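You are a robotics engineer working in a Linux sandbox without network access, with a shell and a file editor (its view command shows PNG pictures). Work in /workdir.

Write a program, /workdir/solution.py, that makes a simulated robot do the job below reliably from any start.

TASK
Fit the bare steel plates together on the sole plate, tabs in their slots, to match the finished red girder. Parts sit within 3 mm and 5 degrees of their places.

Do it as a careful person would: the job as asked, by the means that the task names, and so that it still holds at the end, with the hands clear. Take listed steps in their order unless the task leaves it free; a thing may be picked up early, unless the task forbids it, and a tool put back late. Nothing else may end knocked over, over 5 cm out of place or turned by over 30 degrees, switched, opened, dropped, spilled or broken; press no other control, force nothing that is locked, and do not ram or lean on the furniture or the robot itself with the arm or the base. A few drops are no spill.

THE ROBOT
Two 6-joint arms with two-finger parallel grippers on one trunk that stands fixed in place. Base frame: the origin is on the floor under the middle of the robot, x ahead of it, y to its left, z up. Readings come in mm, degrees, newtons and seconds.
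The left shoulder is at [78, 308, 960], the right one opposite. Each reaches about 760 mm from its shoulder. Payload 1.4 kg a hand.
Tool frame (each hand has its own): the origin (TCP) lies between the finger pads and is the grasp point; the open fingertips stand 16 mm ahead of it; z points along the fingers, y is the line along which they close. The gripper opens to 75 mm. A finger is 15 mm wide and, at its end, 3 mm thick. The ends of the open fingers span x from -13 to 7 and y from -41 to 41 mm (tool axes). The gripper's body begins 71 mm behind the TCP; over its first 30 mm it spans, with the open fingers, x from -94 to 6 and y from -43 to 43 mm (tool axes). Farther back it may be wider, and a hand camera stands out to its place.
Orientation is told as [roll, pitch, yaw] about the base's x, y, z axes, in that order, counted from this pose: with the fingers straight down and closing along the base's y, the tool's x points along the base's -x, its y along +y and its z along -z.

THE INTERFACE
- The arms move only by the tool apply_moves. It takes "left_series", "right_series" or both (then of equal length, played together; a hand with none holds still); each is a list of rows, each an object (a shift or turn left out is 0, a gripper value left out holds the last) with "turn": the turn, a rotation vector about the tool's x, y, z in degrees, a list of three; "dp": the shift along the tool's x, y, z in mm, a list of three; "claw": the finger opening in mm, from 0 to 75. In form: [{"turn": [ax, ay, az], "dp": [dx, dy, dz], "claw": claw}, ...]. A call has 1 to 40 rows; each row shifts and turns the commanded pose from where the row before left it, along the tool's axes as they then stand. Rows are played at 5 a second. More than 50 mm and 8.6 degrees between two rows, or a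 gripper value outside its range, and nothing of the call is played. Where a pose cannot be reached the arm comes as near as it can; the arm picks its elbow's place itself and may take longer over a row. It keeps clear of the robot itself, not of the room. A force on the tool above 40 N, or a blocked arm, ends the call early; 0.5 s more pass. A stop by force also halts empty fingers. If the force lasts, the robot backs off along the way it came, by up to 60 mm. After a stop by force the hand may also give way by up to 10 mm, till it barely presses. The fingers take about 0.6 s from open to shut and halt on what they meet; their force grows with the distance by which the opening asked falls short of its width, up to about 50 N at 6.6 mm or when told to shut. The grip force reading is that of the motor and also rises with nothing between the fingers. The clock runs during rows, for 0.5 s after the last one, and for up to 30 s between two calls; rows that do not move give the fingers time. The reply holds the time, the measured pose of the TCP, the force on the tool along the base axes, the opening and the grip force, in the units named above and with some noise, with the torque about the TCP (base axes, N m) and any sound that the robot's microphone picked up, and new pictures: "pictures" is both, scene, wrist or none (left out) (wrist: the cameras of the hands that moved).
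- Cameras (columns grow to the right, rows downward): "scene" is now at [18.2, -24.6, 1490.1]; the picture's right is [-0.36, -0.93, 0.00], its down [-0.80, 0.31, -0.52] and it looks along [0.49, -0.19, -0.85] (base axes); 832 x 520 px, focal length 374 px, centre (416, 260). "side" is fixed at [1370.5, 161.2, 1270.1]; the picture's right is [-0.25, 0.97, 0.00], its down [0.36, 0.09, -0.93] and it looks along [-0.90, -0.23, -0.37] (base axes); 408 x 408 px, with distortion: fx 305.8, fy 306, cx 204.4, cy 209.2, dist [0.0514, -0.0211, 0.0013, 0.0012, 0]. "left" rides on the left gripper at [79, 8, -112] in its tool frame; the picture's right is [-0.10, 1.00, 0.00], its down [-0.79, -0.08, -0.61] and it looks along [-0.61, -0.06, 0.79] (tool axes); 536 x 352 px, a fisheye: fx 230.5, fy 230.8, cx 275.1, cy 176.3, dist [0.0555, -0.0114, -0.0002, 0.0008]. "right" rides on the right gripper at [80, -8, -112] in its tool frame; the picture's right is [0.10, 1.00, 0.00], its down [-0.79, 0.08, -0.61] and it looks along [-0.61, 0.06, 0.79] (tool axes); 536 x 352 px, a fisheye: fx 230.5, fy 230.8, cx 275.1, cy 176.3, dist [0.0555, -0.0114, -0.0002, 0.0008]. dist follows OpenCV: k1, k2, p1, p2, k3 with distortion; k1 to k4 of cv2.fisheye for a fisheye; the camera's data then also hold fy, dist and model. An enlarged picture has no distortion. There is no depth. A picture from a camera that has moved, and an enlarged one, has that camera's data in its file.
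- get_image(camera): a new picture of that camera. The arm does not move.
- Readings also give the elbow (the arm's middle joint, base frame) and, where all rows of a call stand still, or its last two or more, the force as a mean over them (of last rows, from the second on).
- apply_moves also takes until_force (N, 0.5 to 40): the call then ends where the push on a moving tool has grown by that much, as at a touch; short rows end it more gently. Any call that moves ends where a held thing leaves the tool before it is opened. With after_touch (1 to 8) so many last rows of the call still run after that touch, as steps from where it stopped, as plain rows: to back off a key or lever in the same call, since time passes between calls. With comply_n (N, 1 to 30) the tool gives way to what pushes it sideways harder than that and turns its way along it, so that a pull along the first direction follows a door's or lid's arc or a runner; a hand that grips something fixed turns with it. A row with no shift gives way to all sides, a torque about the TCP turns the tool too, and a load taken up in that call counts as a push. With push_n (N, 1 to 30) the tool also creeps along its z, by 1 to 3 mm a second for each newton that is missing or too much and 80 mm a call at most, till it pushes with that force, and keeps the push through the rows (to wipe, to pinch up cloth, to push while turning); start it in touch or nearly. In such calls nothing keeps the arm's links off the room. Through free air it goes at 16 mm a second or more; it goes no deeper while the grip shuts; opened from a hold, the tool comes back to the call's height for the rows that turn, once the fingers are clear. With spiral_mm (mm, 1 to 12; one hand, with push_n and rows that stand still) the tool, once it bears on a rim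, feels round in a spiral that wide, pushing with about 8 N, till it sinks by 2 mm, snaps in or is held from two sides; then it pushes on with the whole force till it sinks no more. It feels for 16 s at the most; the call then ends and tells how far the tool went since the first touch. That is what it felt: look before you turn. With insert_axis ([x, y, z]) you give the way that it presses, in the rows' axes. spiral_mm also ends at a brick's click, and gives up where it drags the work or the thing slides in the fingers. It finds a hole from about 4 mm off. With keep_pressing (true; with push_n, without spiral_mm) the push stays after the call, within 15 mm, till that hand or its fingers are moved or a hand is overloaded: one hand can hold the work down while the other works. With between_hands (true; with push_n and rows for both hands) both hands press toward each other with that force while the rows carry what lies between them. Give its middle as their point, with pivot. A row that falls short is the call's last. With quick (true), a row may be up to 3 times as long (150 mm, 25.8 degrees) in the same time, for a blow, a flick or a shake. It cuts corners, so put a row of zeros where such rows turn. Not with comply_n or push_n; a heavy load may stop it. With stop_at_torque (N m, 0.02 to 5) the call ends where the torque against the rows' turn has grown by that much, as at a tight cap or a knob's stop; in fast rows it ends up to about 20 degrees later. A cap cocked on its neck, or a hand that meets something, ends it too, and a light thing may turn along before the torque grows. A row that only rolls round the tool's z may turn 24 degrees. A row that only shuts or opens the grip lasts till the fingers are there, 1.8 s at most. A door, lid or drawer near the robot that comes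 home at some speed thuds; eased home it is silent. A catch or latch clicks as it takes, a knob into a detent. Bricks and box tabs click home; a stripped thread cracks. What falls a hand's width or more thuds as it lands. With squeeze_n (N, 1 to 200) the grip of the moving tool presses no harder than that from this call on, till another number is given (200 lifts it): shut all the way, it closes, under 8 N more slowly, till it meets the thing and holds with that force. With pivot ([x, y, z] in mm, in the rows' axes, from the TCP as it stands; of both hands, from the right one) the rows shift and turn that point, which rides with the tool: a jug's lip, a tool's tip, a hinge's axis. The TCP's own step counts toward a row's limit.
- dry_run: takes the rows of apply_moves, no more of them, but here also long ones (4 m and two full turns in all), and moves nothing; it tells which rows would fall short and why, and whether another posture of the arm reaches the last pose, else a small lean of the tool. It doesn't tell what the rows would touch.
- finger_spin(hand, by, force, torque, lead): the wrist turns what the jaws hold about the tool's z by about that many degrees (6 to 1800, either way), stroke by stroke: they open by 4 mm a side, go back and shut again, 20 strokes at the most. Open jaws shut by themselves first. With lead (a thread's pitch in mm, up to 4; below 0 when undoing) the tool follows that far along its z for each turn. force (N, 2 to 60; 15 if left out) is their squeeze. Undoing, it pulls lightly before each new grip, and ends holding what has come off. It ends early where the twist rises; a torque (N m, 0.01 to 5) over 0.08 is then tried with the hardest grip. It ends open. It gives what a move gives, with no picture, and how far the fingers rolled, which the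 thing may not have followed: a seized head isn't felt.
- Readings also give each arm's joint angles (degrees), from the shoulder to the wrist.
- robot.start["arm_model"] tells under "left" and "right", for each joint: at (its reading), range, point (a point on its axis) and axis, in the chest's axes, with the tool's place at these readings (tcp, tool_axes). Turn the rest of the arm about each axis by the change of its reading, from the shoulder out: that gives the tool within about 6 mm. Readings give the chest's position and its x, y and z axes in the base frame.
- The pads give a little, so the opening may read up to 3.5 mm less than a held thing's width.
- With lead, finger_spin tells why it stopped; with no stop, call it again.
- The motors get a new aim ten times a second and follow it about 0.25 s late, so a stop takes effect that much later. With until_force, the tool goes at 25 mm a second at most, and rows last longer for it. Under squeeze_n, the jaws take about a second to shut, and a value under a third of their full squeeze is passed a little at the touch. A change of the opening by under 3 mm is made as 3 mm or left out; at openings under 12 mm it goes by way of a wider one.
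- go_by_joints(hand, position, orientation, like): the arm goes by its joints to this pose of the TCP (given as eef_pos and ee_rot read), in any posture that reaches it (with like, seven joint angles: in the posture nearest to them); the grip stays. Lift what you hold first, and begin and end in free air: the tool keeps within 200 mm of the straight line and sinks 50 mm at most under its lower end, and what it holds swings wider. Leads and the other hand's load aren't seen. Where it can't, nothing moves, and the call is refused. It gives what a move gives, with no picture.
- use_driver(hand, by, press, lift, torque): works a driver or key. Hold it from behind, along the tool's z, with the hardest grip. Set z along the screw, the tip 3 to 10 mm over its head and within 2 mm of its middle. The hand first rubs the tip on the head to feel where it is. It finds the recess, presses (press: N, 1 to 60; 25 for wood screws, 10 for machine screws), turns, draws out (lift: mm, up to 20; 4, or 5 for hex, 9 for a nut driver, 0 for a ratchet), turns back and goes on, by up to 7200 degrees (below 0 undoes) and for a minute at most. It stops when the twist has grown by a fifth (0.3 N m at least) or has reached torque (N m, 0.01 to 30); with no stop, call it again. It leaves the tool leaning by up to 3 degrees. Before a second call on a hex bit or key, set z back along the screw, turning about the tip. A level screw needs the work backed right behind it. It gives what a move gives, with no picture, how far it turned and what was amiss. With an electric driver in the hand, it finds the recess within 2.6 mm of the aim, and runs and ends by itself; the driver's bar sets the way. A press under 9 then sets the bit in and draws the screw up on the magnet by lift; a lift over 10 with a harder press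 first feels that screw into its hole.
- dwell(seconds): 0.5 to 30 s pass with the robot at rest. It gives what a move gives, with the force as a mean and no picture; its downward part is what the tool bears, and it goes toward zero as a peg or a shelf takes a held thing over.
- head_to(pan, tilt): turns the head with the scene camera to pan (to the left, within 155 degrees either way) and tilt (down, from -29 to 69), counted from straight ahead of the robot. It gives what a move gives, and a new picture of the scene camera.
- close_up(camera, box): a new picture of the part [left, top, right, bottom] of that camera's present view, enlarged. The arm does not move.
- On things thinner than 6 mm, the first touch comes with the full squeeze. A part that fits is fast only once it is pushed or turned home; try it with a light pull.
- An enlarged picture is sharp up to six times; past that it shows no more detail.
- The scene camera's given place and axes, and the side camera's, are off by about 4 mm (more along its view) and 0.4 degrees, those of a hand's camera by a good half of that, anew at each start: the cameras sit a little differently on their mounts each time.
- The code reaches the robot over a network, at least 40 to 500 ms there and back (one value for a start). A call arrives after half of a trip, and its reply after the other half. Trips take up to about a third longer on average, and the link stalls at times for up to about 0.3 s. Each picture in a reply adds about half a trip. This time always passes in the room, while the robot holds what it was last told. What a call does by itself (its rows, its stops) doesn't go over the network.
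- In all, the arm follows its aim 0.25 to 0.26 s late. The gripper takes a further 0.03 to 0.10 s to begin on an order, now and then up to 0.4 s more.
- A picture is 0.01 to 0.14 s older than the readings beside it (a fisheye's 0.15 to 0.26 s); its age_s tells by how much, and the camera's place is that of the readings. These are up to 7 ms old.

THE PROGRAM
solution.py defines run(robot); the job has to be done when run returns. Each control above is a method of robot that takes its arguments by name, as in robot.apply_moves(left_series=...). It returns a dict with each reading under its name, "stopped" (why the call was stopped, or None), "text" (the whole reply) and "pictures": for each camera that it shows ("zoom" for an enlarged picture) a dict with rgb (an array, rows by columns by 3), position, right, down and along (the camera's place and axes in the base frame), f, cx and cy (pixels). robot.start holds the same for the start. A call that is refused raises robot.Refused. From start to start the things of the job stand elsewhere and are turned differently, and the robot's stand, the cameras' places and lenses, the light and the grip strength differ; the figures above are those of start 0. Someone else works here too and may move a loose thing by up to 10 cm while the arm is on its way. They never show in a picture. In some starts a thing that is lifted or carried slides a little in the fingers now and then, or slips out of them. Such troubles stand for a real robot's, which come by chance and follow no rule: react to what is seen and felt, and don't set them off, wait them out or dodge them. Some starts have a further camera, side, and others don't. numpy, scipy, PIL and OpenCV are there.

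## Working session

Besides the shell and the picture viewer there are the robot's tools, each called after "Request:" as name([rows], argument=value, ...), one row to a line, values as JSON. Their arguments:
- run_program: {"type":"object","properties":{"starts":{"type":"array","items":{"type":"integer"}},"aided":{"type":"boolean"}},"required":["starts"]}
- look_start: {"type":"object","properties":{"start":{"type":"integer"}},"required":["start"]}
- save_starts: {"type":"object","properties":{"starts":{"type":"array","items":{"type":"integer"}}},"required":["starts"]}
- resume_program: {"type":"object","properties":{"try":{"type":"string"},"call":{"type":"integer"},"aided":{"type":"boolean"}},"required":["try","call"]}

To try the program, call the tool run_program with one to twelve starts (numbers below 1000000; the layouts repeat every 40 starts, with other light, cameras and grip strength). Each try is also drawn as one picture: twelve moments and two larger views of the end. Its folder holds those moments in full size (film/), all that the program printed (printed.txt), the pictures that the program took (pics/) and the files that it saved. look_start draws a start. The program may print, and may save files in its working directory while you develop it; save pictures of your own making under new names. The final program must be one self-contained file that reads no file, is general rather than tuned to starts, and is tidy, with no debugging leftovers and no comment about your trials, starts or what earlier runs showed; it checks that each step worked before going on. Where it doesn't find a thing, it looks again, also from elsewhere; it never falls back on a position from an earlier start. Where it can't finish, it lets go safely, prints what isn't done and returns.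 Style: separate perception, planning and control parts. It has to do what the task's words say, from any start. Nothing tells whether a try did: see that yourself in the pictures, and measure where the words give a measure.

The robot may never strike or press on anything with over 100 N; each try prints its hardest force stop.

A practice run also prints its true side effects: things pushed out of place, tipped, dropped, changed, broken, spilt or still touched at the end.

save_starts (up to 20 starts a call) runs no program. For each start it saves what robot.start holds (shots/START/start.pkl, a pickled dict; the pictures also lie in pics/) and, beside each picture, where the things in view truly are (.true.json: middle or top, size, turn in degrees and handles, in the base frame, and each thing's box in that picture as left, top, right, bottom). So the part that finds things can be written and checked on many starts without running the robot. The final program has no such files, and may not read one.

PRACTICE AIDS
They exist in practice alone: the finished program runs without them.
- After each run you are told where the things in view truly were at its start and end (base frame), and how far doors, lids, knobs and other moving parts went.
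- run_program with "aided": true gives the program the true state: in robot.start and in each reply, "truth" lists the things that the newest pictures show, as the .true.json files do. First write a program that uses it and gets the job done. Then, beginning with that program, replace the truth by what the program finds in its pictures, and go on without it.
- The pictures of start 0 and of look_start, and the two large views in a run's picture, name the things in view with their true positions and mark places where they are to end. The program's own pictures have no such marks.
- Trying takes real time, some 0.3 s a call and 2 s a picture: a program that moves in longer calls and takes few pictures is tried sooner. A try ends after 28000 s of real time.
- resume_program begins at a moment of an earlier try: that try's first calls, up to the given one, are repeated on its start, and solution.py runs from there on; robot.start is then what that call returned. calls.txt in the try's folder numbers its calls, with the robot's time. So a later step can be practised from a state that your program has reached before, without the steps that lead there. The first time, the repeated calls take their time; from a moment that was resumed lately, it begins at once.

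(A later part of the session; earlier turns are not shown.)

```bash
cd /workdir; cat src/00_head.py src/10_shapes.py
```

```text
"""Builds a tab-and-slot girder from loose steel plates with two soft arms.

Perception fits the edges of plate models to the pictures of the head and hand
cameras, planning chooses arms, grasps and paths, and control servoes each
plate into its slots and checks the result.
"""
import contextlib
import copy
import functools
import itertools

import cv2
import numpy as np
from scipy import ndimage
from scipy.optimize import linear_sum_assignment
from scipy.spatial import cKDTree
from scipy.spatial.transform import Rotation

# ---------------------------------------------------------------------------
# Geometry (millimetres and degrees; poses are 4 x 4 matrices)
# ---------------------------------------------------------------------------

UP = np.array([0.0, 0.0, 1.0])
FINGERS_DOWN = np.diag([-1.0, 1.0, -1.0, 1.0])


def unit(vector):
    return vector / np.maximum(np.linalg.norm(vector, axis=-1, keepdims=True), 1e-12)


def pose(position=(0, 0, 0), turn=(0, 0, 0)):
    """The pose with this position and rotation vector."""
    matrix = np.eye(4)
    matrix[:3, :3] = cv2.Rodrigues(np.radians(np.asarray(turn, float)))[0]
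    matrix[:3, 3] = position
    return matrix


def poses(twists):
    """The poses for many rows of a position and a rotation vector."""
    matrices = np.tile(np.eye(4), (len(twists), 1, 1))
    matrices[:, :3, :3] = Rotation.from_rotvec(twists[:, 3:], degrees=True).as_matrix()
    matrices[:, :3, 3] = twists[:, :3]
    return matrices


def lattice(spans, steps):
    """All the rows whose entries run from minus their span to plus it, in these steps."""
    counts = np.floor(np.divide(spans, steps) + 1e-6).astype(int)
    return (np.indices(2 * counts + 1).reshape(len(counts), -1).T - counts) * np.asarray(steps, float)


def level_pose(x, y, z, yaw=0.0):
    return pose((x, y, z), (0, 0, yaw))


def inverse(matrix):
    result = np.eye(4)
    result[:3, :3] = matrix[:3, :3].T
    result[:3, 3] = -matrix[:3, :3].T @ matrix[:3, 3]
    return result


def twist(matrix):
    """Position and rotation vector of a pose, as six numbers."""
    return np.r_[matrix[:3, 3], Rotation.from_matrix(matrix[:3, :3]).as_rotvec(degrees=True)]


def offset(origin, target):
    """Where target lies in the axes of origin, as a twist."""
    return twist(inverse(origin) @ target)


def apply(matrix, points):
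    return np.asarray(points, float) @ matrix[:3, :3].T + matrix[:3, 3]


def yaw_of(matrix):
    return float(np.degrees(np.arctan2(matrix[1, 0], matrix[0, 0])))


def tilt_of(matrix):
    return float(np.degrees(np.arccos(np.clip(matrix[2, 2], -1, 1))))


def raised(matrix, height):
    result = np.array(matrix)
    result[..., 2, 3] += height
    return result


def between(start, end, share):
    """The pose that lies this share of the straight way from start to end."""
    result = start @ pose(turn=offset(start, end)[3:] * share)
    result[:3, 3] += (end[:3, 3] - start[:3, 3]) * share
    return result


def wrapped(angle, period=360.0):
    return (angle + period / 2) % period - period / 2


def level_hull(points):
    """The points that span the hull of them all as seen from above, counter-clockwise."""
    return points[cv2.convexHull(points[:, :2].astype(np.float32), returnPoints=False)[:, 0]]


def evenly_along(line, count):
    lengths = np.r_[0, np.cumsum(np.linalg.norm(np.diff(line, axis=0), axis=1))]
    return np.array([np.interp(np.linspace(0, lengths[-1], count), lengths, column) for column in line.T]).T


# ---------------------------------------------------------------------------
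# Models of the plates and their racks
# ---------------------------------------------------------------------------

GAUGE = 6.0
SLOT = 7.0
CHAMFER = 2.0
TAB_CHAMFER = 1.5
RAIL_HEIGHT = 20.0
UPRIGHT = pose(turn=(90, 0, 0))


class Prism:
    """A counter-clockwise outline with holes, extruded along its frame's z."""

    CELL = 0.5
    RIM = 30.0

    def __init__(self, outline, holes, thickness, frame):
        self.loops = [np.array(outline, float)] + [np.array(hole, float)[::-1] for hole in holes]
        self.frame, self.half = frame, thickness / 2
        self.low = np.r_[self.loops[0].min(0), -self.half]
        self.high = np.r_[self.loops[0].max(0), self.half]
        self.is_box = len(outline) == 4 and not holes
        self.corner = self.low[:2] - self.RIM
        size = np.ceil((self.high[:2] + self.RIM - self.corner) / self.CELL).astype(int)
        across, along = np.meshgrid(*[self.corner[i] + (np.arange(size[i]) + 0.5) * self.CELL for i in (0, 1)],
                                    indexing="ij")
        solid = np.zeros(size, bool)
        for loop in self.loops:
            for a, b in zip(loop, np.roll(loop, -1, 0)):
                if a[1] != b[1]:
                    crossing = a[0] + (along - a[1]) * (b[0] - a[0]) / (b[1] - a[1])
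                    solid ^= ((a[1] > along) != (b[1] > along)) & (across < crossing)
        self.field = self.CELL * np.where(solid, 0.5 - ndimage.distance_transform_edt(solid),
                                          ndimage.distance_transform_edt(~solid) - 0.5)

    def moved(self, place):
        twin = copy.copy(self)
        twin.frame = place @ self.frame
        return twin

    def outline_distance(self, points):
        exact = (points[..., :2] - self.corner) / self.CELL
        inside = np.clip(exact, 0, np.array(self.field.shape) - 1)
        cells = inside.astype(int)
        return self.field[cells[..., 0], cells[..., 1]] + self.CELL * np.linalg.norm(exact - inside, axis=-1)

    def distance(self, points):
        """Signed distance of points that are given in the prism's frame."""
        flat, deep = self.outline_distance(points), np.abs(points[..., 2]) - self.half
        return np.hypot(np.maximum(flat, 0), np.maximum(deep, 0)) + np.minimum(np.maximum(flat, deep), 0)

    def edges(self):
        """Yields each sharp edge: its ends, and the normal and span of both its faces."""
        depth = UP * self.half
        for loop in self.loops:
            corners = np.c_[loop, np.zeros(len(loop))]
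            sides = np.roll(corners, -1, 0) - corners
            normals = unit(np.cross(sides, UP))
            for i, (corner, side, normal) in enumerate(zip(corners, sides, normals)):
                for sign in (1, -1):
                    yield (corner + sign * depth, corner + side + sign * depth,
                           sign * UP, -8 * normal, normal, -2 * sign * depth)
                if normal @ normals[i - 1] < 0.8:
                    yield corner - depth, corner + depth, normal, side, normals[i - 1], -sides[i - 1]


class Shape:
    """A rigid set of prisms, with points a millimetre apart along their edges."""

    def __init__(self, name, *prisms):
        self.name, self.prisms = name, prisms
        points, vectors, order = [], [], []
        for prism in prisms:
            for start, end, *faces in prism.edges():
                count = max(1, int(np.linalg.norm(end - start) - 1))
                steps = np.arange(count) - (count - 1) / 2
                points.append(apply(prism.frame, (start + end) / 2 + steps[:, None] * unit(end - start)))
                vectors.append(np.tile(np.array([unit(end - start), *faces]) @ prism.frame[:3, :3].T, (count, 1, 1)))
                order.append(np.arange(count) - count // 2)
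        self.points, self.order = np.concatenate(points), np.concatenate(order)
        vectors = np.concatenate(vectors)
        self.tangents, self.normals, self.spans = vectors[:, 0], vectors[:, 1::2], vectors[:, 2::2]
        self.low, self.high = self.points.min(0), self.points.max(0)
        self.middle = (self.low + self.high) / 2
        self.outline = self.points[self.order % 8 == 0]
        self.frames = np.array([prism.frame for prism in prisms])

    def distance(self, points):
        return np.min([prism.distance(apply(inverse(prism.frame), points)) for prism in self.prisms], axis=0)


class Wire:
    """Bare lines that a camera sees from either side, to be fitted like a shape's edges."""

    prisms = ()

    def __init__(self, lines):
        pieces = [np.linspace(start, end, int(np.linalg.norm(end - start)) + 2)
                  for line in lines for start, end in zip(line, line[1:])]
        self.points = np.vstack([piece[1:-1] for piece in pieces])
        self.tangents = unit(np.vstack([piece[2:] - piece[1:-1] for piece in pieces]))
        self.order = np.arange(len(self.points))
        self.normals = np.tile([UP, -UP], (len(self.points), 1, 1))
        self.spans = 50 * (self.normals + 1)


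def rectangle(x, y, length, width):
    return [(x + i * length / 2, y + j * width / 2) for i, j in ((-1, -1), (1, -1), (1, 1), (-1, 1))]


def circle(x, y, diameter):
    angles = np.radians(np.arange(0, 360, 22.5))
    return list(zip(x + diameter / 2 * np.cos(angles), y + diameter / 2 * np.sin(angles)))


def tab(x, width, root, tip):
    """Corners of a chamfered tab, in counter-clockwise order."""
    way = np.sign(root - tip)
    flank = [(width / 2, root), (width / 2, tip + way * TAB_CHAMFER), (width / 2 - TAB_CHAMFER, tip)]
    return [(x - way * a, b) for a, b in flank] + [(x + way * a, b) for a, b in flank[::-1]]


def notch(x, mouth, end):
    """Corners of an open slot with a chamfered mouth, in counter-clockwise order."""
    way = np.sign(end - mouth)
    flank = [(SLOT / 2 + CHAMFER, mouth), (SLOT / 2, mouth + way * CHAMFER), (SLOT / 2, end)]
    return [(x - way * a, b) for a, b in flank] + [(x + way * a, b) for a, b in flank[::-1]]


def block(x, y, z, length, width, height, holes=()):
    return Prism(rectangle(0, 0, length, width), holes, height, pose((x, y, z + height / 2)))


def upright_plate(name, outline, holes=()):
    return Shape(name, Prism(outline, holes, GAUGE, UPRIGHT))


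def rack(name, length, width, rail_places, rail_length):
    rails = [block(x, y + side * 8, 8, rail_length, 8, RAIL_HEIGHT) for x, y in rail_places for side in (-1, 1)]
    return Shape(name, block(0, 0, 0, length, width, 8), *rails)


def fingertips(opening):
    """The outline of both fingertips in the tool frame, as the hand's camera sees it."""
    rim = np.array([(6, 15, -30), (6, 11.5, -22), (6, 7.5, -12), (6, 5.9, -2), (6, 3, 14), (6, 0, 14),
                    (-4.7, 0, 14), (-14.5, 0.3, 6), (-22, 0.5, -2), (-42, 1.4, -30)]) + (0, opening / 2, 0)
    return Wire([rim, rim * (1, -1, 1)])


SOLE = Shape("sole plate", block(0, 0, 0, 260, 110, 10,
                                 [rectangle(x, 0, 25, SLOT) for x in (-85, 85)]
                                 + [rectangle(x, y, SLOT, 21) for x in (-114, 114) for y in (-28, 28)]))
FLANGE = Shape("flange plate", block(0, 0, 0, 219, 58, GAUGE,
                                     [rectangle(x, 0, 19, SLOT) for x in (-30, 30)]
                                     + [rectangle(x, y, SLOT, 13) for x in (-80, 80) for y in (-16, 16)]))
WEB = upright_plate("web", [(-110, 9), *tab(-85, 24, 9, 0), *tab(85, 24, 9, 0), (110, 9), (110, 73),
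                            *notch(60, 73, 40.3), *tab(30, 18, 73, 78.4), *notch(0, 73, 40.3),
                            *tab(-30, 18, 73, 78.4), *notch(-60, 73, 40.3), (-110, 73)])
STIFFENER = upright_plate("stiffener", [(-50, 0), *notch(0, 0, 33), (50, 0), (50, 14),
                                        (28, 63.4), (-28, 63.4), (-50, 14)])
END_PLATE = upright_plate("end plate", [(-50, 9), *tab(-28, 20, 9, 0), *tab(28, 20, 9, 0), (50, 9), (50, 91),
                                        (-50, 91)], [circle(x, z, 14) for x in (-30, 30) for z in (30.7, 69)])
CLEAT = upright_plate("cleat", [(-28, 5.4), *tab(-16, 12, 5.4, 0), *tab(16, 12, 5.4, 0), (28, 5.4), (28, 57.4),
                                *notch(0, 57.4, 24.5), (-28, 57.4)], [circle(x, 41.4, 11) for x in (-17, 17)])
GUSSET = upright_plate("gusset", [(-35, 0), *notch(20, 0, 21), (36, 0), (36, 46), (7, 46), (-35, 7.5)])

PLATE_RACK = rack("plate rack", 124, 250, [(0, y) for y in range(-100, 101, 50)], 90)
CLEAT_RACK = rack("cleat rack", 110, 200, [(0, y) for y in range(-75, 76, 50)], 70)
WEB_RACK = rack("web rack", 250, 56, [(-85, 0), (85, 0)], 50)
BEARER = Shape("bearer", block(0, 0, 0, 180, 76, 8), *[block(x, 0, 8, 15, 72, 14) for x in (-55, 55)])

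NEWTONS = {WEB: 6.4, STIFFENER: 2.3, END_PLATE: 3.7, FLANGE: 5.6, CLEAT: 1.2, GUSSET: 1.1, SOLE: 21.3}
PLACES = ([(WEB, level_pose(0, 0, 1))]
          + [(STIFFENER, level_pose(x, 0, 10, 90)) for x in (0, -60, 60)]
          + [(FLANGE, level_pose(0, 0, 74))]
          + [(END_PLATE, level_pose(x, 0, 1, 90)) for x in (-114, 114)]
          + [(CLEAT, level_pose(80, 0, 74.6, 90)), (GUSSET, level_pose(60, 0, 80))]
          + [(CLEAT, level_pose(-80, 0, 74.6, 90)), (GUSSET, level_pose(-60, 0, 80, 180))])
SAMPLE = Shape("sample girder", *SOLE.prisms, *[shape.prisms[0].moved(place) for shape, place in PLACES])
STOCK = {PLATE_RACK: ([level_pose(0, y, 8) for y in range(-100, 101, 50)], [STIFFENER] * 3 + [END_PLATE] * 2),
         CLEAT_RACK: ([level_pose(0, y, 8) for y in range(-75, 76, 50)], [CLEAT, GUSSET] * 2),
         WEB_RACK: ([level_pose(0, 0, 8)], [WEB])}


class Node:
    """A frame that hangs on a parent frame, with or without a shape."""

    def __init__(self, shape=None, local=None, parent=None):
        self.shape, self.parent = shape, parent
        self.local = np.eye(4) if local is None else local

    @property
    def world(self):
        return self.local if self.parent is None else self.parent.world @ self.local

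    def corners(self, margin, headroom=0.0):
        """The corners of a box around the shape, in the world."""
        low, high = self.shape.low - margin, self.shape.high + margin + UP * headroom
        return apply(self.world, list(itertools.product(*zip(low, high))))

    def hang_on(self, parent):
        self.local = self.world if parent is None else inverse(parent.world) @ self.world
        self.parent = parent

    def rides_on(self, other):
        return self is other or (self.parent is not None and self.parent.rides_on(other))


def restore(places):
    for node, place in places.items():
        node.local = place
```

```bash
cd /workdir; cat src/20_vision.py src/25_scene.py src/28_hunt.py
```

```text
# ---------------------------------------------------------------------------
# Perception: fitting model edges to pictures
# ---------------------------------------------------------------------------

DIRECTIONS = 12
GOOD_SUPPORT = 0.38
SURE_SUPPORT = 0.56
CLEAR_SUPPORT = 0.66


def edge_maps(image, spread, masks=(1,) * DIRECTIONS):
    """For each of DIRECTIONS edge normals, how clear an edge lies near each pixel (0 to 1)."""
    dx, dy = cv2.Scharr(image, -1, 1, 0, scale=1 / 32), cv2.Scharr(image, -1, 0, 1, scale=1 / 32)
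    xx, xy, yy = (dx * dx).mean(2), (dx * dy).mean(2), (dy * dy).mean(2)
    strength = np.sqrt(xx + yy)
    ridge = np.maximum(strength - 0.8 * cv2.blur(strength, (7, 7)), 0)
    clarity = ridge ** 2 / (ridge ** 2 + 3.0)
    norm = np.hypot(xx - yy, 2 * xy) + 1e-6
    cos2, sin2 = (xx - yy) / norm, 2 * xy / norm
    disc = cv2.getStructuringElement(cv2.MORPH_ELLIPSE, (2 * spread + 1, 2 * spread + 1))
    maps = []
    for angle, mask in zip(np.arange(DIRECTIONS) * 2 * np.pi / DIRECTIONS, masks):
        agreement = np.clip((cos2 * float(np.cos(angle)) + sin2 * float(np.sin(angle)) - 0.75) / 0.2, 0, 1)
        maps.append(cv2.blur(cv2.dilate(clarity * agreement * mask, disc), (3, 3)))
    return np.array(maps)


def direction_bins(normals):
    return np.round(np.arctan2(normals[..., 1], normals[..., 0]) * DIRECTIONS / np.pi).astype(int) % DIRECTIONS


def camera_pose(picture):
    axes = np.array([picture["right"], picture["down"], picture["along"]], float).T
    return pose(picture["position"], Rotation.from_matrix(axes).as_rotvec(degrees=True))


class View:
    """A picture together with the frame of the camera that took it."""

    def __init__(self, picture, camera):
        self.camera = camera
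        self.image = cv2.GaussianBlur(np.asarray(picture["rgb"], np.float32), (0, 0), 0.7)
        self.size = np.array(self.image.shape[1::-1])
        self.focal = np.array([picture["f"], picture.get("fy", picture["f"])], float)
        self.centre = np.array([picture["cx"], picture["cy"]]) - 0.5
        self.fisheye = np.array(picture["dist"]) if picture.get("model") == "fisheye" else None
        self.usable = np.zeros(self.image.shape[:2], np.uint8)
        self.usable[3:-3, 3:-3] = 1
        if self.fisheye is not None:
            rows, columns = np.indices(self.usable.shape)
            self.usable[np.hypot(columns - self.centre[0], rows - self.centre[1]) > 0.47 * self.size[0]] = 0

    def pixels(self, points):
        """Projects points that are given in the camera's frame."""
        if self.fisheye is None:
            return points[..., :2] / np.maximum(points[..., 2:], 1e-3) * self.focal + self.centre
        radius = np.maximum(np.hypot(points[..., 0], points[..., 1]), 1e-9)
        angle = np.arctan2(radius, points[..., 2])
        bent = angle * np.polyval([*self.fisheye[::-1], 1], np.minimum(angle, 1.6) ** 2)
        return points[..., :2] * (bent / radius)[..., None] * self.focal + self.centre

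    def project(self, points):
        return self.pixels(apply(inverse(self.camera.world), points))

    def shows(self, pixels):
        cells = np.clip(np.round(pixels), 0, self.size - 1).astype(int)
        return self.usable[cells[..., 1], cells[..., 0]] > 0

    def box_around(self, points):
        """The part of the picture that shows these points, or None if it shows too little of them."""
        pixels = np.clip(self.project(points), 0, self.size)
        return np.r_[pixels.min(0), pixels.max(0)].astype(int).tolist() if np.ptp(pixels, axis=0).min() > 16 else None

    def hull_mask(self, pixels):
        hull = cv2.convexHull(np.clip(np.round(pixels), -1e4, 1e4).astype(np.int32))
        return cv2.fillConvexPoly(np.zeros_like(self.usable), hull, 1)

    def mask_out(self, points):
        """Leaves out the part of the picture that the hull of these points covers."""
        self.usable[self.hull_mask(self.project(points)) > 0] = 0

    def colours(self, pixels):
        pixels = pixels.astype(np.float32)
        return cv2.remap(self.image, pixels[..., 0], pixels[..., 1], cv2.INTER_CUBIC, borderMode=cv2.BORDER_REPLICATE)


class Blockers:
    """The solids of some bodies, which may hide points from a camera."""

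    SKIN = 0.2

    def __init__(self, bodies):
        solid = [body for body in bodies if body.shape.prisms]
        self.prisms = [prism for body in solid for prism in body.shape.prisms]
        self.into = np.linalg.inv(np.concatenate([np.zeros((0, 4, 4))] + [body.world @ body.shape.frames for body in solid]))
        self.low = np.reshape([prism.low + self.SKIN for prism in self.prisms], (-1, 3, 1))
        self.high = np.reshape([prism.high - self.SKIN for prism in self.prisms], (-1, 3, 1))

    def hide(self, eye, points):
        starts = self.into[:, :3, :3] @ points.T + self.into[:, :3, 3:]
        rays = self.into[:, :3, :3] @ (eye - points).T + 1e-9
        first, second = (self.low - starts) / rays, (self.high - starts) / rays
        enter = np.maximum(np.minimum(first, second).max(1), 0)
        leave = np.minimum(np.maximum(first, second).min(1), 1)
        hidden = np.zeros(len(points), bool)
        for i in np.flatnonzero((enter < leave).any(1)):
            crossing = (enter[i] < leave[i]) & ~hidden
            if not self.prisms[i].is_box:
                shares = np.linspace(enter[i, crossing], leave[i, crossing], 14)[..., None]
                probes = starts[i].T[crossing] + shares * rays[i].T[crossing]
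                crossing[crossing] = (self.prisms[i].outline_distance(probes) < -0.3).any(0)
            hidden |= crossing
        return hidden


class Contour:
    """The edge points of one body that a view should show, and the picture's edges near them."""

    def __init__(self, view, body, blockers, spacing=4.0):
        self.view, self.body = view, body
        shape = body.shape
        relative = inverse(view.camera.world) @ body.world
        facing = np.einsum("nfk,nk->nf", shape.normals, inverse(relative)[:3, 3] - shape.points) > 0
        index = np.flatnonzero(facing.any(1))
        pixels = view.pixels(apply(relative, shape.points[index]))
        along = view.pixels(apply(relative, shape.points[index] + shape.tangents[index])) - pixels
        stride = 2 ** np.clip(np.round(np.log2(spacing / (np.linalg.norm(along, axis=1) + 1e-6))), 0, 8)
        keep = view.shows(pixels) & (shape.order[index] % stride == 0) & (stride <= 8 * spacing)
        index, pixels, along = index[keep], pixels[keep], unit(along[keep])
        normals = np.c_[-along[:, 1], along[:, 0]]
        beyond = view.pixels(apply(relative, shape.points[index, None] + shape.spans[index])) - pixels[:, None]
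        sliver = (facing[index] & (np.abs(np.einsum("nfk,nk->nf", beyond, normals)) < 2.0)).any(1)
        keep = ~(sliver & facing[index].all(1))
        keep[keep] = ~blockers.hide(view.camera.world[:3, 3], apply(body.world, shape.points[index[keep]]))
        self.points, self.normals = shape.points[index[keep]], normals[keep]
        self.trust = np.where(sliver[keep], 0.4, 1.0)
        self.levels = self.merits = None

    def pixels(self):
        return self.view.project(apply(self.body.world, self.points))

    def find_edges(self, reach):
        """Notes the clearest edges of the picture within reach pixels across each point."""
        steps = np.arange(-reach - 1.5, reach + 1.75, 0.5)
        pixels = self.pixels()
        line = pixels[:, None] + steps[:, None] * self.normals[:, None]
        aside = self.normals[:, None, ::-1] * (1.3, -1.3)
        profile = sum(self.view.colours(line + side * aside) for side in (-1, 0, 1)) / 3
        slope = np.sqrt(((profile[:, 3:] - profile[:, :-3]) ** 2).mean(2)) / 1.5
        before, here, after = slope[:, :-2], slope[:, 1:-1], slope[:, 2:]
        peaks = np.where((here > before) & (here >= after) & (here > 1.8), here, 0)
        shift = (steps[1:-4] + 0.75) + 0.25 * (after - before) / np.maximum(2 * here - before - after, 1e-3)
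        best = np.argsort(-peaks, axis=1)[:, :4]
        strength = np.take_along_axis(peaks, best, 1)
        self.levels = (pixels * self.normals).sum(1)[:, None] + np.take_along_axis(shift * (peaks > 0), best, 1)
        self.merits = strength ** 2 / (strength ** 2 + 12.0)

    def match(self, tolerance):
        """Each point's distance to its likeliest edge in pixels, and how well the two agree (0 to 1)."""
        gaps = self.levels - (self.pixels() * self.normals).sum(1)[:, None]
        agreement = self.merits / (1 + (gaps / tolerance) ** 2) ** 2
        best = agreement.argmax(1)[:, None]
        return np.take_along_axis(gaps, best, 1)[:, 0], np.take_along_axis(agreement, best, 1)[:, 0]

    def jacobian(self, nodes):
        """How each point moves across its edge as each of the nodes shifts and turns."""
        points = apply(self.body.world, self.points)
        nudged = self.view.project(points[:, None] + 0.01 * np.eye(3)) - self.view.project(points)[:, None]
        slope = np.einsum("nak,nk->na", nudged, self.normals) / 0.01
        columns = []
        for node in nodes:
            sign = int(self.body.rides_on(node)) - int(self.view.camera.rides_on(node))
            local = sign * slope @ node.world[:3, :3]
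            columns += [local, np.radians(np.cross(apply(inverse(node.world), points), local))]
        return np.hstack(columns)


def contours_of(views, bodies, blockers, spacing=4.0):
    blockers = Blockers(blockers)
    found = [Contour(view, body, blockers, spacing) for view in views for body in bodies]
    return [contour for contour in found if len(contour.points)]


def search(views, bodies, blockers, node, moves, spread=2):
    """Tries the moves (poses) on a frame, and makes the one that lays the bodies' edges best on the pictures'."""
    scores = np.zeros(len(moves))
    for view in views:
        contours = contours_of([view], bodies, blockers, spacing=6)
        if not contours:
            continue
        points = np.vstack([apply(inverse(node.world) @ contour.body.world, contour.points) for contour in contours])
        bins = direction_bins(np.vstack([contour.normals for contour in contours]))
        stride = len(points) // 400 + 1
        points, bins = points[::stride].astype(np.float32), bins[::stride]
        seen_moves = np.linalg.inv(moves) if view.camera.rides_on(node) else moves
        into = (inverse(view.camera.world) @ node.world @ seen_moves).astype(np.float32)
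        maps = edge_maps(view.image, spread)
        maps[:, view.usable == 0] = maps.mean()
        for batch in np.array_split(np.arange(len(moves)), len(moves) // 500 + 1):
            pixels = view.pixels(points @ np.swapaxes(into[batch, :3, :3], 1, 2) + into[batch, None, :3, 3])
            cells = np.clip(np.round(pixels), 0, view.size - 1).astype(int)
            scores[batch] += stride * maps[bins, cells[..., 1], cells[..., 0]].sum(1)
    if scores.any():
        node.local = node.local @ moves[scores.argmax()]


class Fit:
    """Moves frames until the bodies' edges lie on those of the pictures.

    doubts maps each frame that may move to the standard deviations of its six
    coordinates; they count from expected, or else from where the frame is now.
    """

    def __init__(self, views, bodies, blockers, doubts, reaches=(8, 4, 2), expected=None):
        self.nodes = list(doubts)
        self.expected = [(expected or {}).get(node, node.local) for node in self.nodes]
        self.stiffness = np.array([doubts[node] for node in self.nodes], float).ravel() ** -2
        self.information = np.diag(self.stiffness)
        for stage, reach in enumerate(reaches):
            if stage in (0, len(reaches) - 1):
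                self.contours = contours_of(views, bodies, blockers)
            for contour in self.contours:
                contour.find_edges(reach + 1)
            if self.nodes and self.contours:
                jacobian = np.vstack([contour.jacobian(self.nodes) for contour in self.contours])
                for share in (0.9, 0.8, 0.7, 0.6, 0.5):
                    self.improve(jacobian, reach * share)

    def improve(self, jacobian, tolerance):
        gaps, weights = np.hstack([contour.match(tolerance) for contour in self.contours])
        weights = weights * np.hstack([contour.trust for contour in self.contours]) / tolerance ** 2
        strain = np.hstack([offset(node.local, start) for node, start in zip(self.nodes, self.expected)])
        self.information = jacobian.T @ (jacobian * weights[:, None]) + np.diag(self.stiffness)
        step = np.linalg.solve(self.information, jacobian.T @ (weights * gaps) + self.stiffness * strain)
        for node, move in zip(self.nodes, step.reshape(-1, 6)):
            node.local = node.local @ pose(move[:3], move[3:])

    def chosen(self, bodies, view):
        return [contour for contour in self.contours
                if (bodies is None or contour.body in bodies) and view in (None, contour.view)]

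    def count(self, bodies=None, view=None):
        return sum(float(contour.trust.sum()) for contour in self.chosen(bodies, view))

    def support(self, bodies=None, view=None):
        """The share of the edge points, of some bodies or in one view if named, that lie on an edge."""
        hits = sum(float((contour.match(1.6)[1] * contour.trust).sum()) for contour in self.chosen(bodies, view))
        return hits / (self.count(bodies, view) + 3.0)


def refit(views, plate, bodies, shift, turn):
    """Fits a plate anew, searching by so many millimetres and degrees if that fits clearly better.

    Gives the support, or None if too little of the plate shows.
    """
    def fitted():
        fit = Fit(views, [plate], bodies, {plate: (1, 1, 0.7, 2, 1, 2)}, (4, 3, 2))
        return fit.support(), plate.local

    if Fit(views, [plate], bodies, {}, (2,)).count() < 60:
        return None
    trials = [fitted()]
    turns = poses(lattice((0, 0, 0, turn, turn / 2, turn), turn / 8))
    shifts = poses(lattice((shift, shift, shift, 0, 0, 0), shift / 6))
    for order in ((turns, shifts), (shifts, turns)):
        plate.local = trials[0][1]
        for moves in order:
            search(views, [plate], bodies, plate, moves)
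        trials.append(fitted())
    support, plate.local = max(trials, key=lambda trial: trial[0] + 0.07 * (trial is trials[0]))
    DBG('   refit',plate.shape.name,offset(trials[0][1],plate.local),*['%.2f'%t[0] for t in trials])
    return support


class Scene:
    """What is known of the bench: its outline, the sole plate, the fixtures and the loose plates."""

    def __init__(self, outline, sole, fixtures, plates):
        self.outline, self.sole, self.fixtures, self.plates = outline, sole, fixtures, plates
        self.bench_height = sole.local[2, 3]
        self.lost_at = {}

    def bodies(self, *left_out):
        return [body for body in (self.sole, *self.fixtures, *self.plates) if body not in left_out]

    def without(self, plates):
        twin = copy.copy(self)
        twin.plates = [plate for plate in self.plates if plate not in plates]
        return twin

    def put(self, plate, place):
        """Notes where a plate was found: on the sole plate if it sits in one of its places, and else loose."""
        if plate.shape is FLANGE and tilt_of(place) > 90:
            place = place @ pose(UP * GAUGE, (180, 0, 0))
        plate.parent, plate.local = self.sole, inverse(self.sole.world) @ place
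        if not any(shape is plate.shape and is_seated(plate, seat) for shape, seat in PLACES):
            plate.hang_on(None)

    def landmarks(self, support=None):
        """A support with all that stands on it, or else all that is on the bench."""
        supports = [support] if support else [self.sole, *self.fixtures]
        return [body for body in self.bodies() if any(body.rides_on(support) for support in supports)]


# ---------------------------------------------------------------------------
# Perception: looking for a plate that may lie in any attitude
# ---------------------------------------------------------------------------

CHANCE = 0.35  # an edge point that agrees less than this with the picture counts against a pose


def steel_mask(image, bench=None):
    """Where a picture has the colour of bare steel, judged against the bench (by default its greenest part)."""
    red, green, blue = np.log(cv2.GaussianBlur(image, (0, 0), 1.2) + 5).transpose(2, 0, 1)
    bench = green - red > np.percentile(green - red, 75) if bench is None else bench
    redness, blueness = [tint - np.median(tint[bench]) for tint in (red - green, blue - green)]
    return (redness > 0.08) & (redness < 0.55) & (blueness > 0.02)


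@functools.cache
def attitudes(shape):
    """Turns of a plate that cover all the ways in which it may lie, and the millimetres between them."""
    step = 5 if shape.high[0] > 100 else 9
    angles = [(yaw, lean, spin) for lean in range(-90, 91, step) for spin in range(0, 360, step)
              for yaw in np.arange(0, 360 if shape is GUSSET else 180, step / max(np.cos(np.radians(lean)), 0.01))]
    turns = poses(np.c_[np.zeros((len(angles), 3)), Rotation.from_euler("ZXY", angles, True).as_rotvec(True)])
    turns = turns @ UPRIGHT @ pose(turn=-twist(shape.frames[0])[3:])
    low = np.abs(turns[:, 2, :3]) @ (shape.high - shape.low) < 136
    return turns[low] @ pose(-shape.middle), np.radians(step) * np.linalg.norm(shape.high - shape.low) / 6


class Clues:
    """The edges of steel in a view that none of the known bodies accounts for."""

    def __init__(self, view, known, region, shape):
        self.view, self.shape = view, shape
        self.distance = np.linalg.norm(region.mean(0) - view.camera.world[:3, 3])
        self.scale = view.focal[0] / apply(inverse(view.camera.world), region.mean(0))[2]
        self.cell = max(2, round(attitudes(shape)[1] * self.scale))
        self.steel = steel_mask(view.image)
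        explained = np.zeros((DIRECTIONS, *view.usable.shape), bool)
        for contour in contours_of([view], known, known, spacing=2):
            columns, rows = np.round(contour.pixels()).astype(int).T
            explained[direction_bins(contour.normals), rows, columns] = True
        self.open = ~ndimage.maximum_filter(explained, (3, 7, 7), mode="wrap")
        self.open &= ndimage.maximum_filter(self.steel, 5) & (view.usable & view.hull_mask(view.project(region)) > 0)
        self.maps = edge_maps(view.image, self.cell, self.open)
        prism = shape.prisms[0]
        rim = np.flatnonzero(shape.normals[:, 0] @ prism.frame[:3, 2] > 0.9)
        rim = rim[::len(rim) // 70 + 1]
        self.normal, self.tangents = prism.frame[:3, 2], shape.tangents[rim]
        self.rim = shape.points[rim] - self.normal * prism.half

    def outlines(self, places):
        """For each pose of the plate, the pixels of its near face's rim, their direction bins and their weights."""
        relative = inverse(self.view.camera.world) @ places
        turns, shifts = np.swapaxes(relative[:, :3, :3], 1, 2), relative[:, None, :3, 3]
        facing = -(unit(shifts) * (self.normal @ turns)[:, None]).sum(-1, keepdims=True)
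        points = (self.rim + np.sign(facing) * self.normal * GAUGE / 2) @ turns + shifts
        pixels = self.view.pixels(points)
        along = self.view.pixels(points + self.tangents @ turns) - pixels
        weights = np.linalg.norm(along, axis=-1) / self.scale * np.minimum(0.5 + 1.5 * np.abs(facing[..., 0]), 1)
        return pixels, direction_bins(along[..., ::-1] * (-1, 1)), weights

    def scores(self, places):
        pixels, bins, weights = self.outlines(places)
        cells = np.clip(np.round(pixels), 0, self.view.size - 1).astype(int)
        return ((self.maps[bins, cells[..., 1], cells[..., 0]] - CHANCE) * weights * self.view.shows(pixels)).sum(1)

    def rays(self, pixels):
        flat = (pixels - self.view.centre) / self.view.focal
        return unit(np.insert(flat, 2, 1, axis=-1)) @ self.view.camera.world[:3, :3].T

    def hot_spots(self):
        """The pixels around which most of the clues lie."""
        radius = self.scale * np.linalg.norm(self.shape.high - self.shape.low) / 2
        heat = cv2.GaussianBlur(self.maps.max(0), (0, 0), radius / 2, borderType=cv2.BORDER_CONSTANT)
        least = max(heat.max() / 3, 0.03)
        for _ in range(3):
            _, warmth, _, spot = cv2.minMaxLoc(heat)
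            if warmth > least:
                yield np.array(spot)
            cv2.circle(heat, spot, int(1.2 * radius), 0, -1)

    def guesses(self, spot, count=300, reach=12):
        """The poses that look most like the clues around a pixel, at no particular distance from the camera."""
        eye, ray, pad = self.view.camera.world[:3, 3], self.rays(spot), 2 * reach + 1
        coarse = np.pad((255 * self.maps[:, ::self.cell, ::self.cell]).astype(np.uint8), ((0, 0), (pad, pad), (pad, pad)))
        windows = np.lib.stride_tricks.sliding_window_view(coarse, (pad, pad), (1, 2))
        places = pose(eye + ray * self.distance) @ attitudes(self.shape)[0]
        scores, shifts = [], []
        for batch in np.array_split(places, len(places) // 50):
            pixels, bins, weights = self.outlines(batch)
            cells = np.clip(np.round(pixels / self.cell) + reach + 1, 0, np.array(windows.shape[2:0:-1]) - 1).astype(int)
            matches = windows[bins, cells[..., 1], cells[..., 0]].reshape(*bins.shape, -1)
            table = (weights[:, None].astype(np.float32) @ matches.astype(np.float32))[:, 0] / 255
            scores += list(table.max(1) - CHANCE * weights.sum(1))
            shifts += list(table.argmax(1))
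        best = np.argsort(scores)[-count:]
        rays = self.rays(spot + self.cell * lattice((reach, reach), 1)[np.array(shifts)[best], ::-1])
        return pose(eye) @ poses(np.c_[0 * rays, np.degrees(np.cross(ray, rays))]) @ pose(-eye) @ places[best]


def hunt(views, shape, scene, region):
    """Looks for a plate within a region's corners, and gives the support and the pose of the best fit."""
    known, trial = scene.bodies(), Node(shape)
    spheres = np.c_[shape.outline, np.zeros(len(shape.outline))]
    witnesses = [Clues(view, known, region, shape) for view in views]

    def candidates(clues, spot):
        """The best of a view's guesses, each at the distance that suits the other views and the things around."""
        guesses = clues.guesses(spot)
        rays = guesses[:, :3] @ np.r_[shape.middle, 1] - clues.view.camera.world[:3, 3]
        lowest = (guesses[:, 2, :3] @ shape.outline.T).min(1) + guesses[:, 2, 3] - scene.bench_height
        places = np.repeat(guesses[None], 30, 0)
        places[..., :3, 3] += (3 * np.arange(30)[:, None] - lowest)[..., None] * rays / rays[:, 2:]
        places = places.reshape(-1, 4, 4)
        scores = sum(np.maximum(witness.scores(places), 0) for witness in witnesses) - places[:, 2, 3] / 100
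        best = np.argsort(-scores)[:1500]
        scores = scores[best] - np.maximum(np.abs(clearance(places[best], spheres[::2], known, scene.bench_height)) - 2, 0)
        chosen = []
        for place in places[best[np.argsort(-scores)]]:
            if len(chosen) < 6 and all(np.abs(place - other)[:3].max(0) @ (25, 25, 25, 1) > 20 for other in chosen):
                chosen.append(place)
        return chosen

    def fitted(place):
        trial.local = place
        fit = Fit(views, [trial], known + [trial], {trial: (6, 6, 6, 8, 8, 8)}, (10, 7, 4, 3, 2))
        gain = 0.0
        for contour in fit.contours:
            clues = witnesses[views.index(contour.view)]
            columns, rows = np.clip(np.round(contour.pixels()), 0, contour.view.size - 1).astype(int).T
            new = clues.open[direction_bins(contour.normals), rows, columns]
            gain += (np.minimum(contour.match(1.6)[1] - CHANCE, new) * contour.trust).sum()
        gap = clearance(trial.local, spheres, known, scene.bench_height)
        return (gain * fit.support() / (1 + max(gap / 10 - 0.2, -gap / 2 - 0.75, 0)),
                max(fit.support(view=view) for view in views), trial.local)

    results = [fitted(place) for clues in witnesses for spot in clues.hot_spots() for place in candidates(clues, spot)]
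    results.sort(key=lambda result: -result[0])
    DBG('   hunt',shape.name,len(views),*['%.0f %.2f %s'%(r[0],r[1],np.r_[apply(r[2],shape.middle),tilt_of(r[2])].round()) for r in results[:3]])
    return results[0][1:] if results and results[0][0] > 10 else (0.0, None)
```

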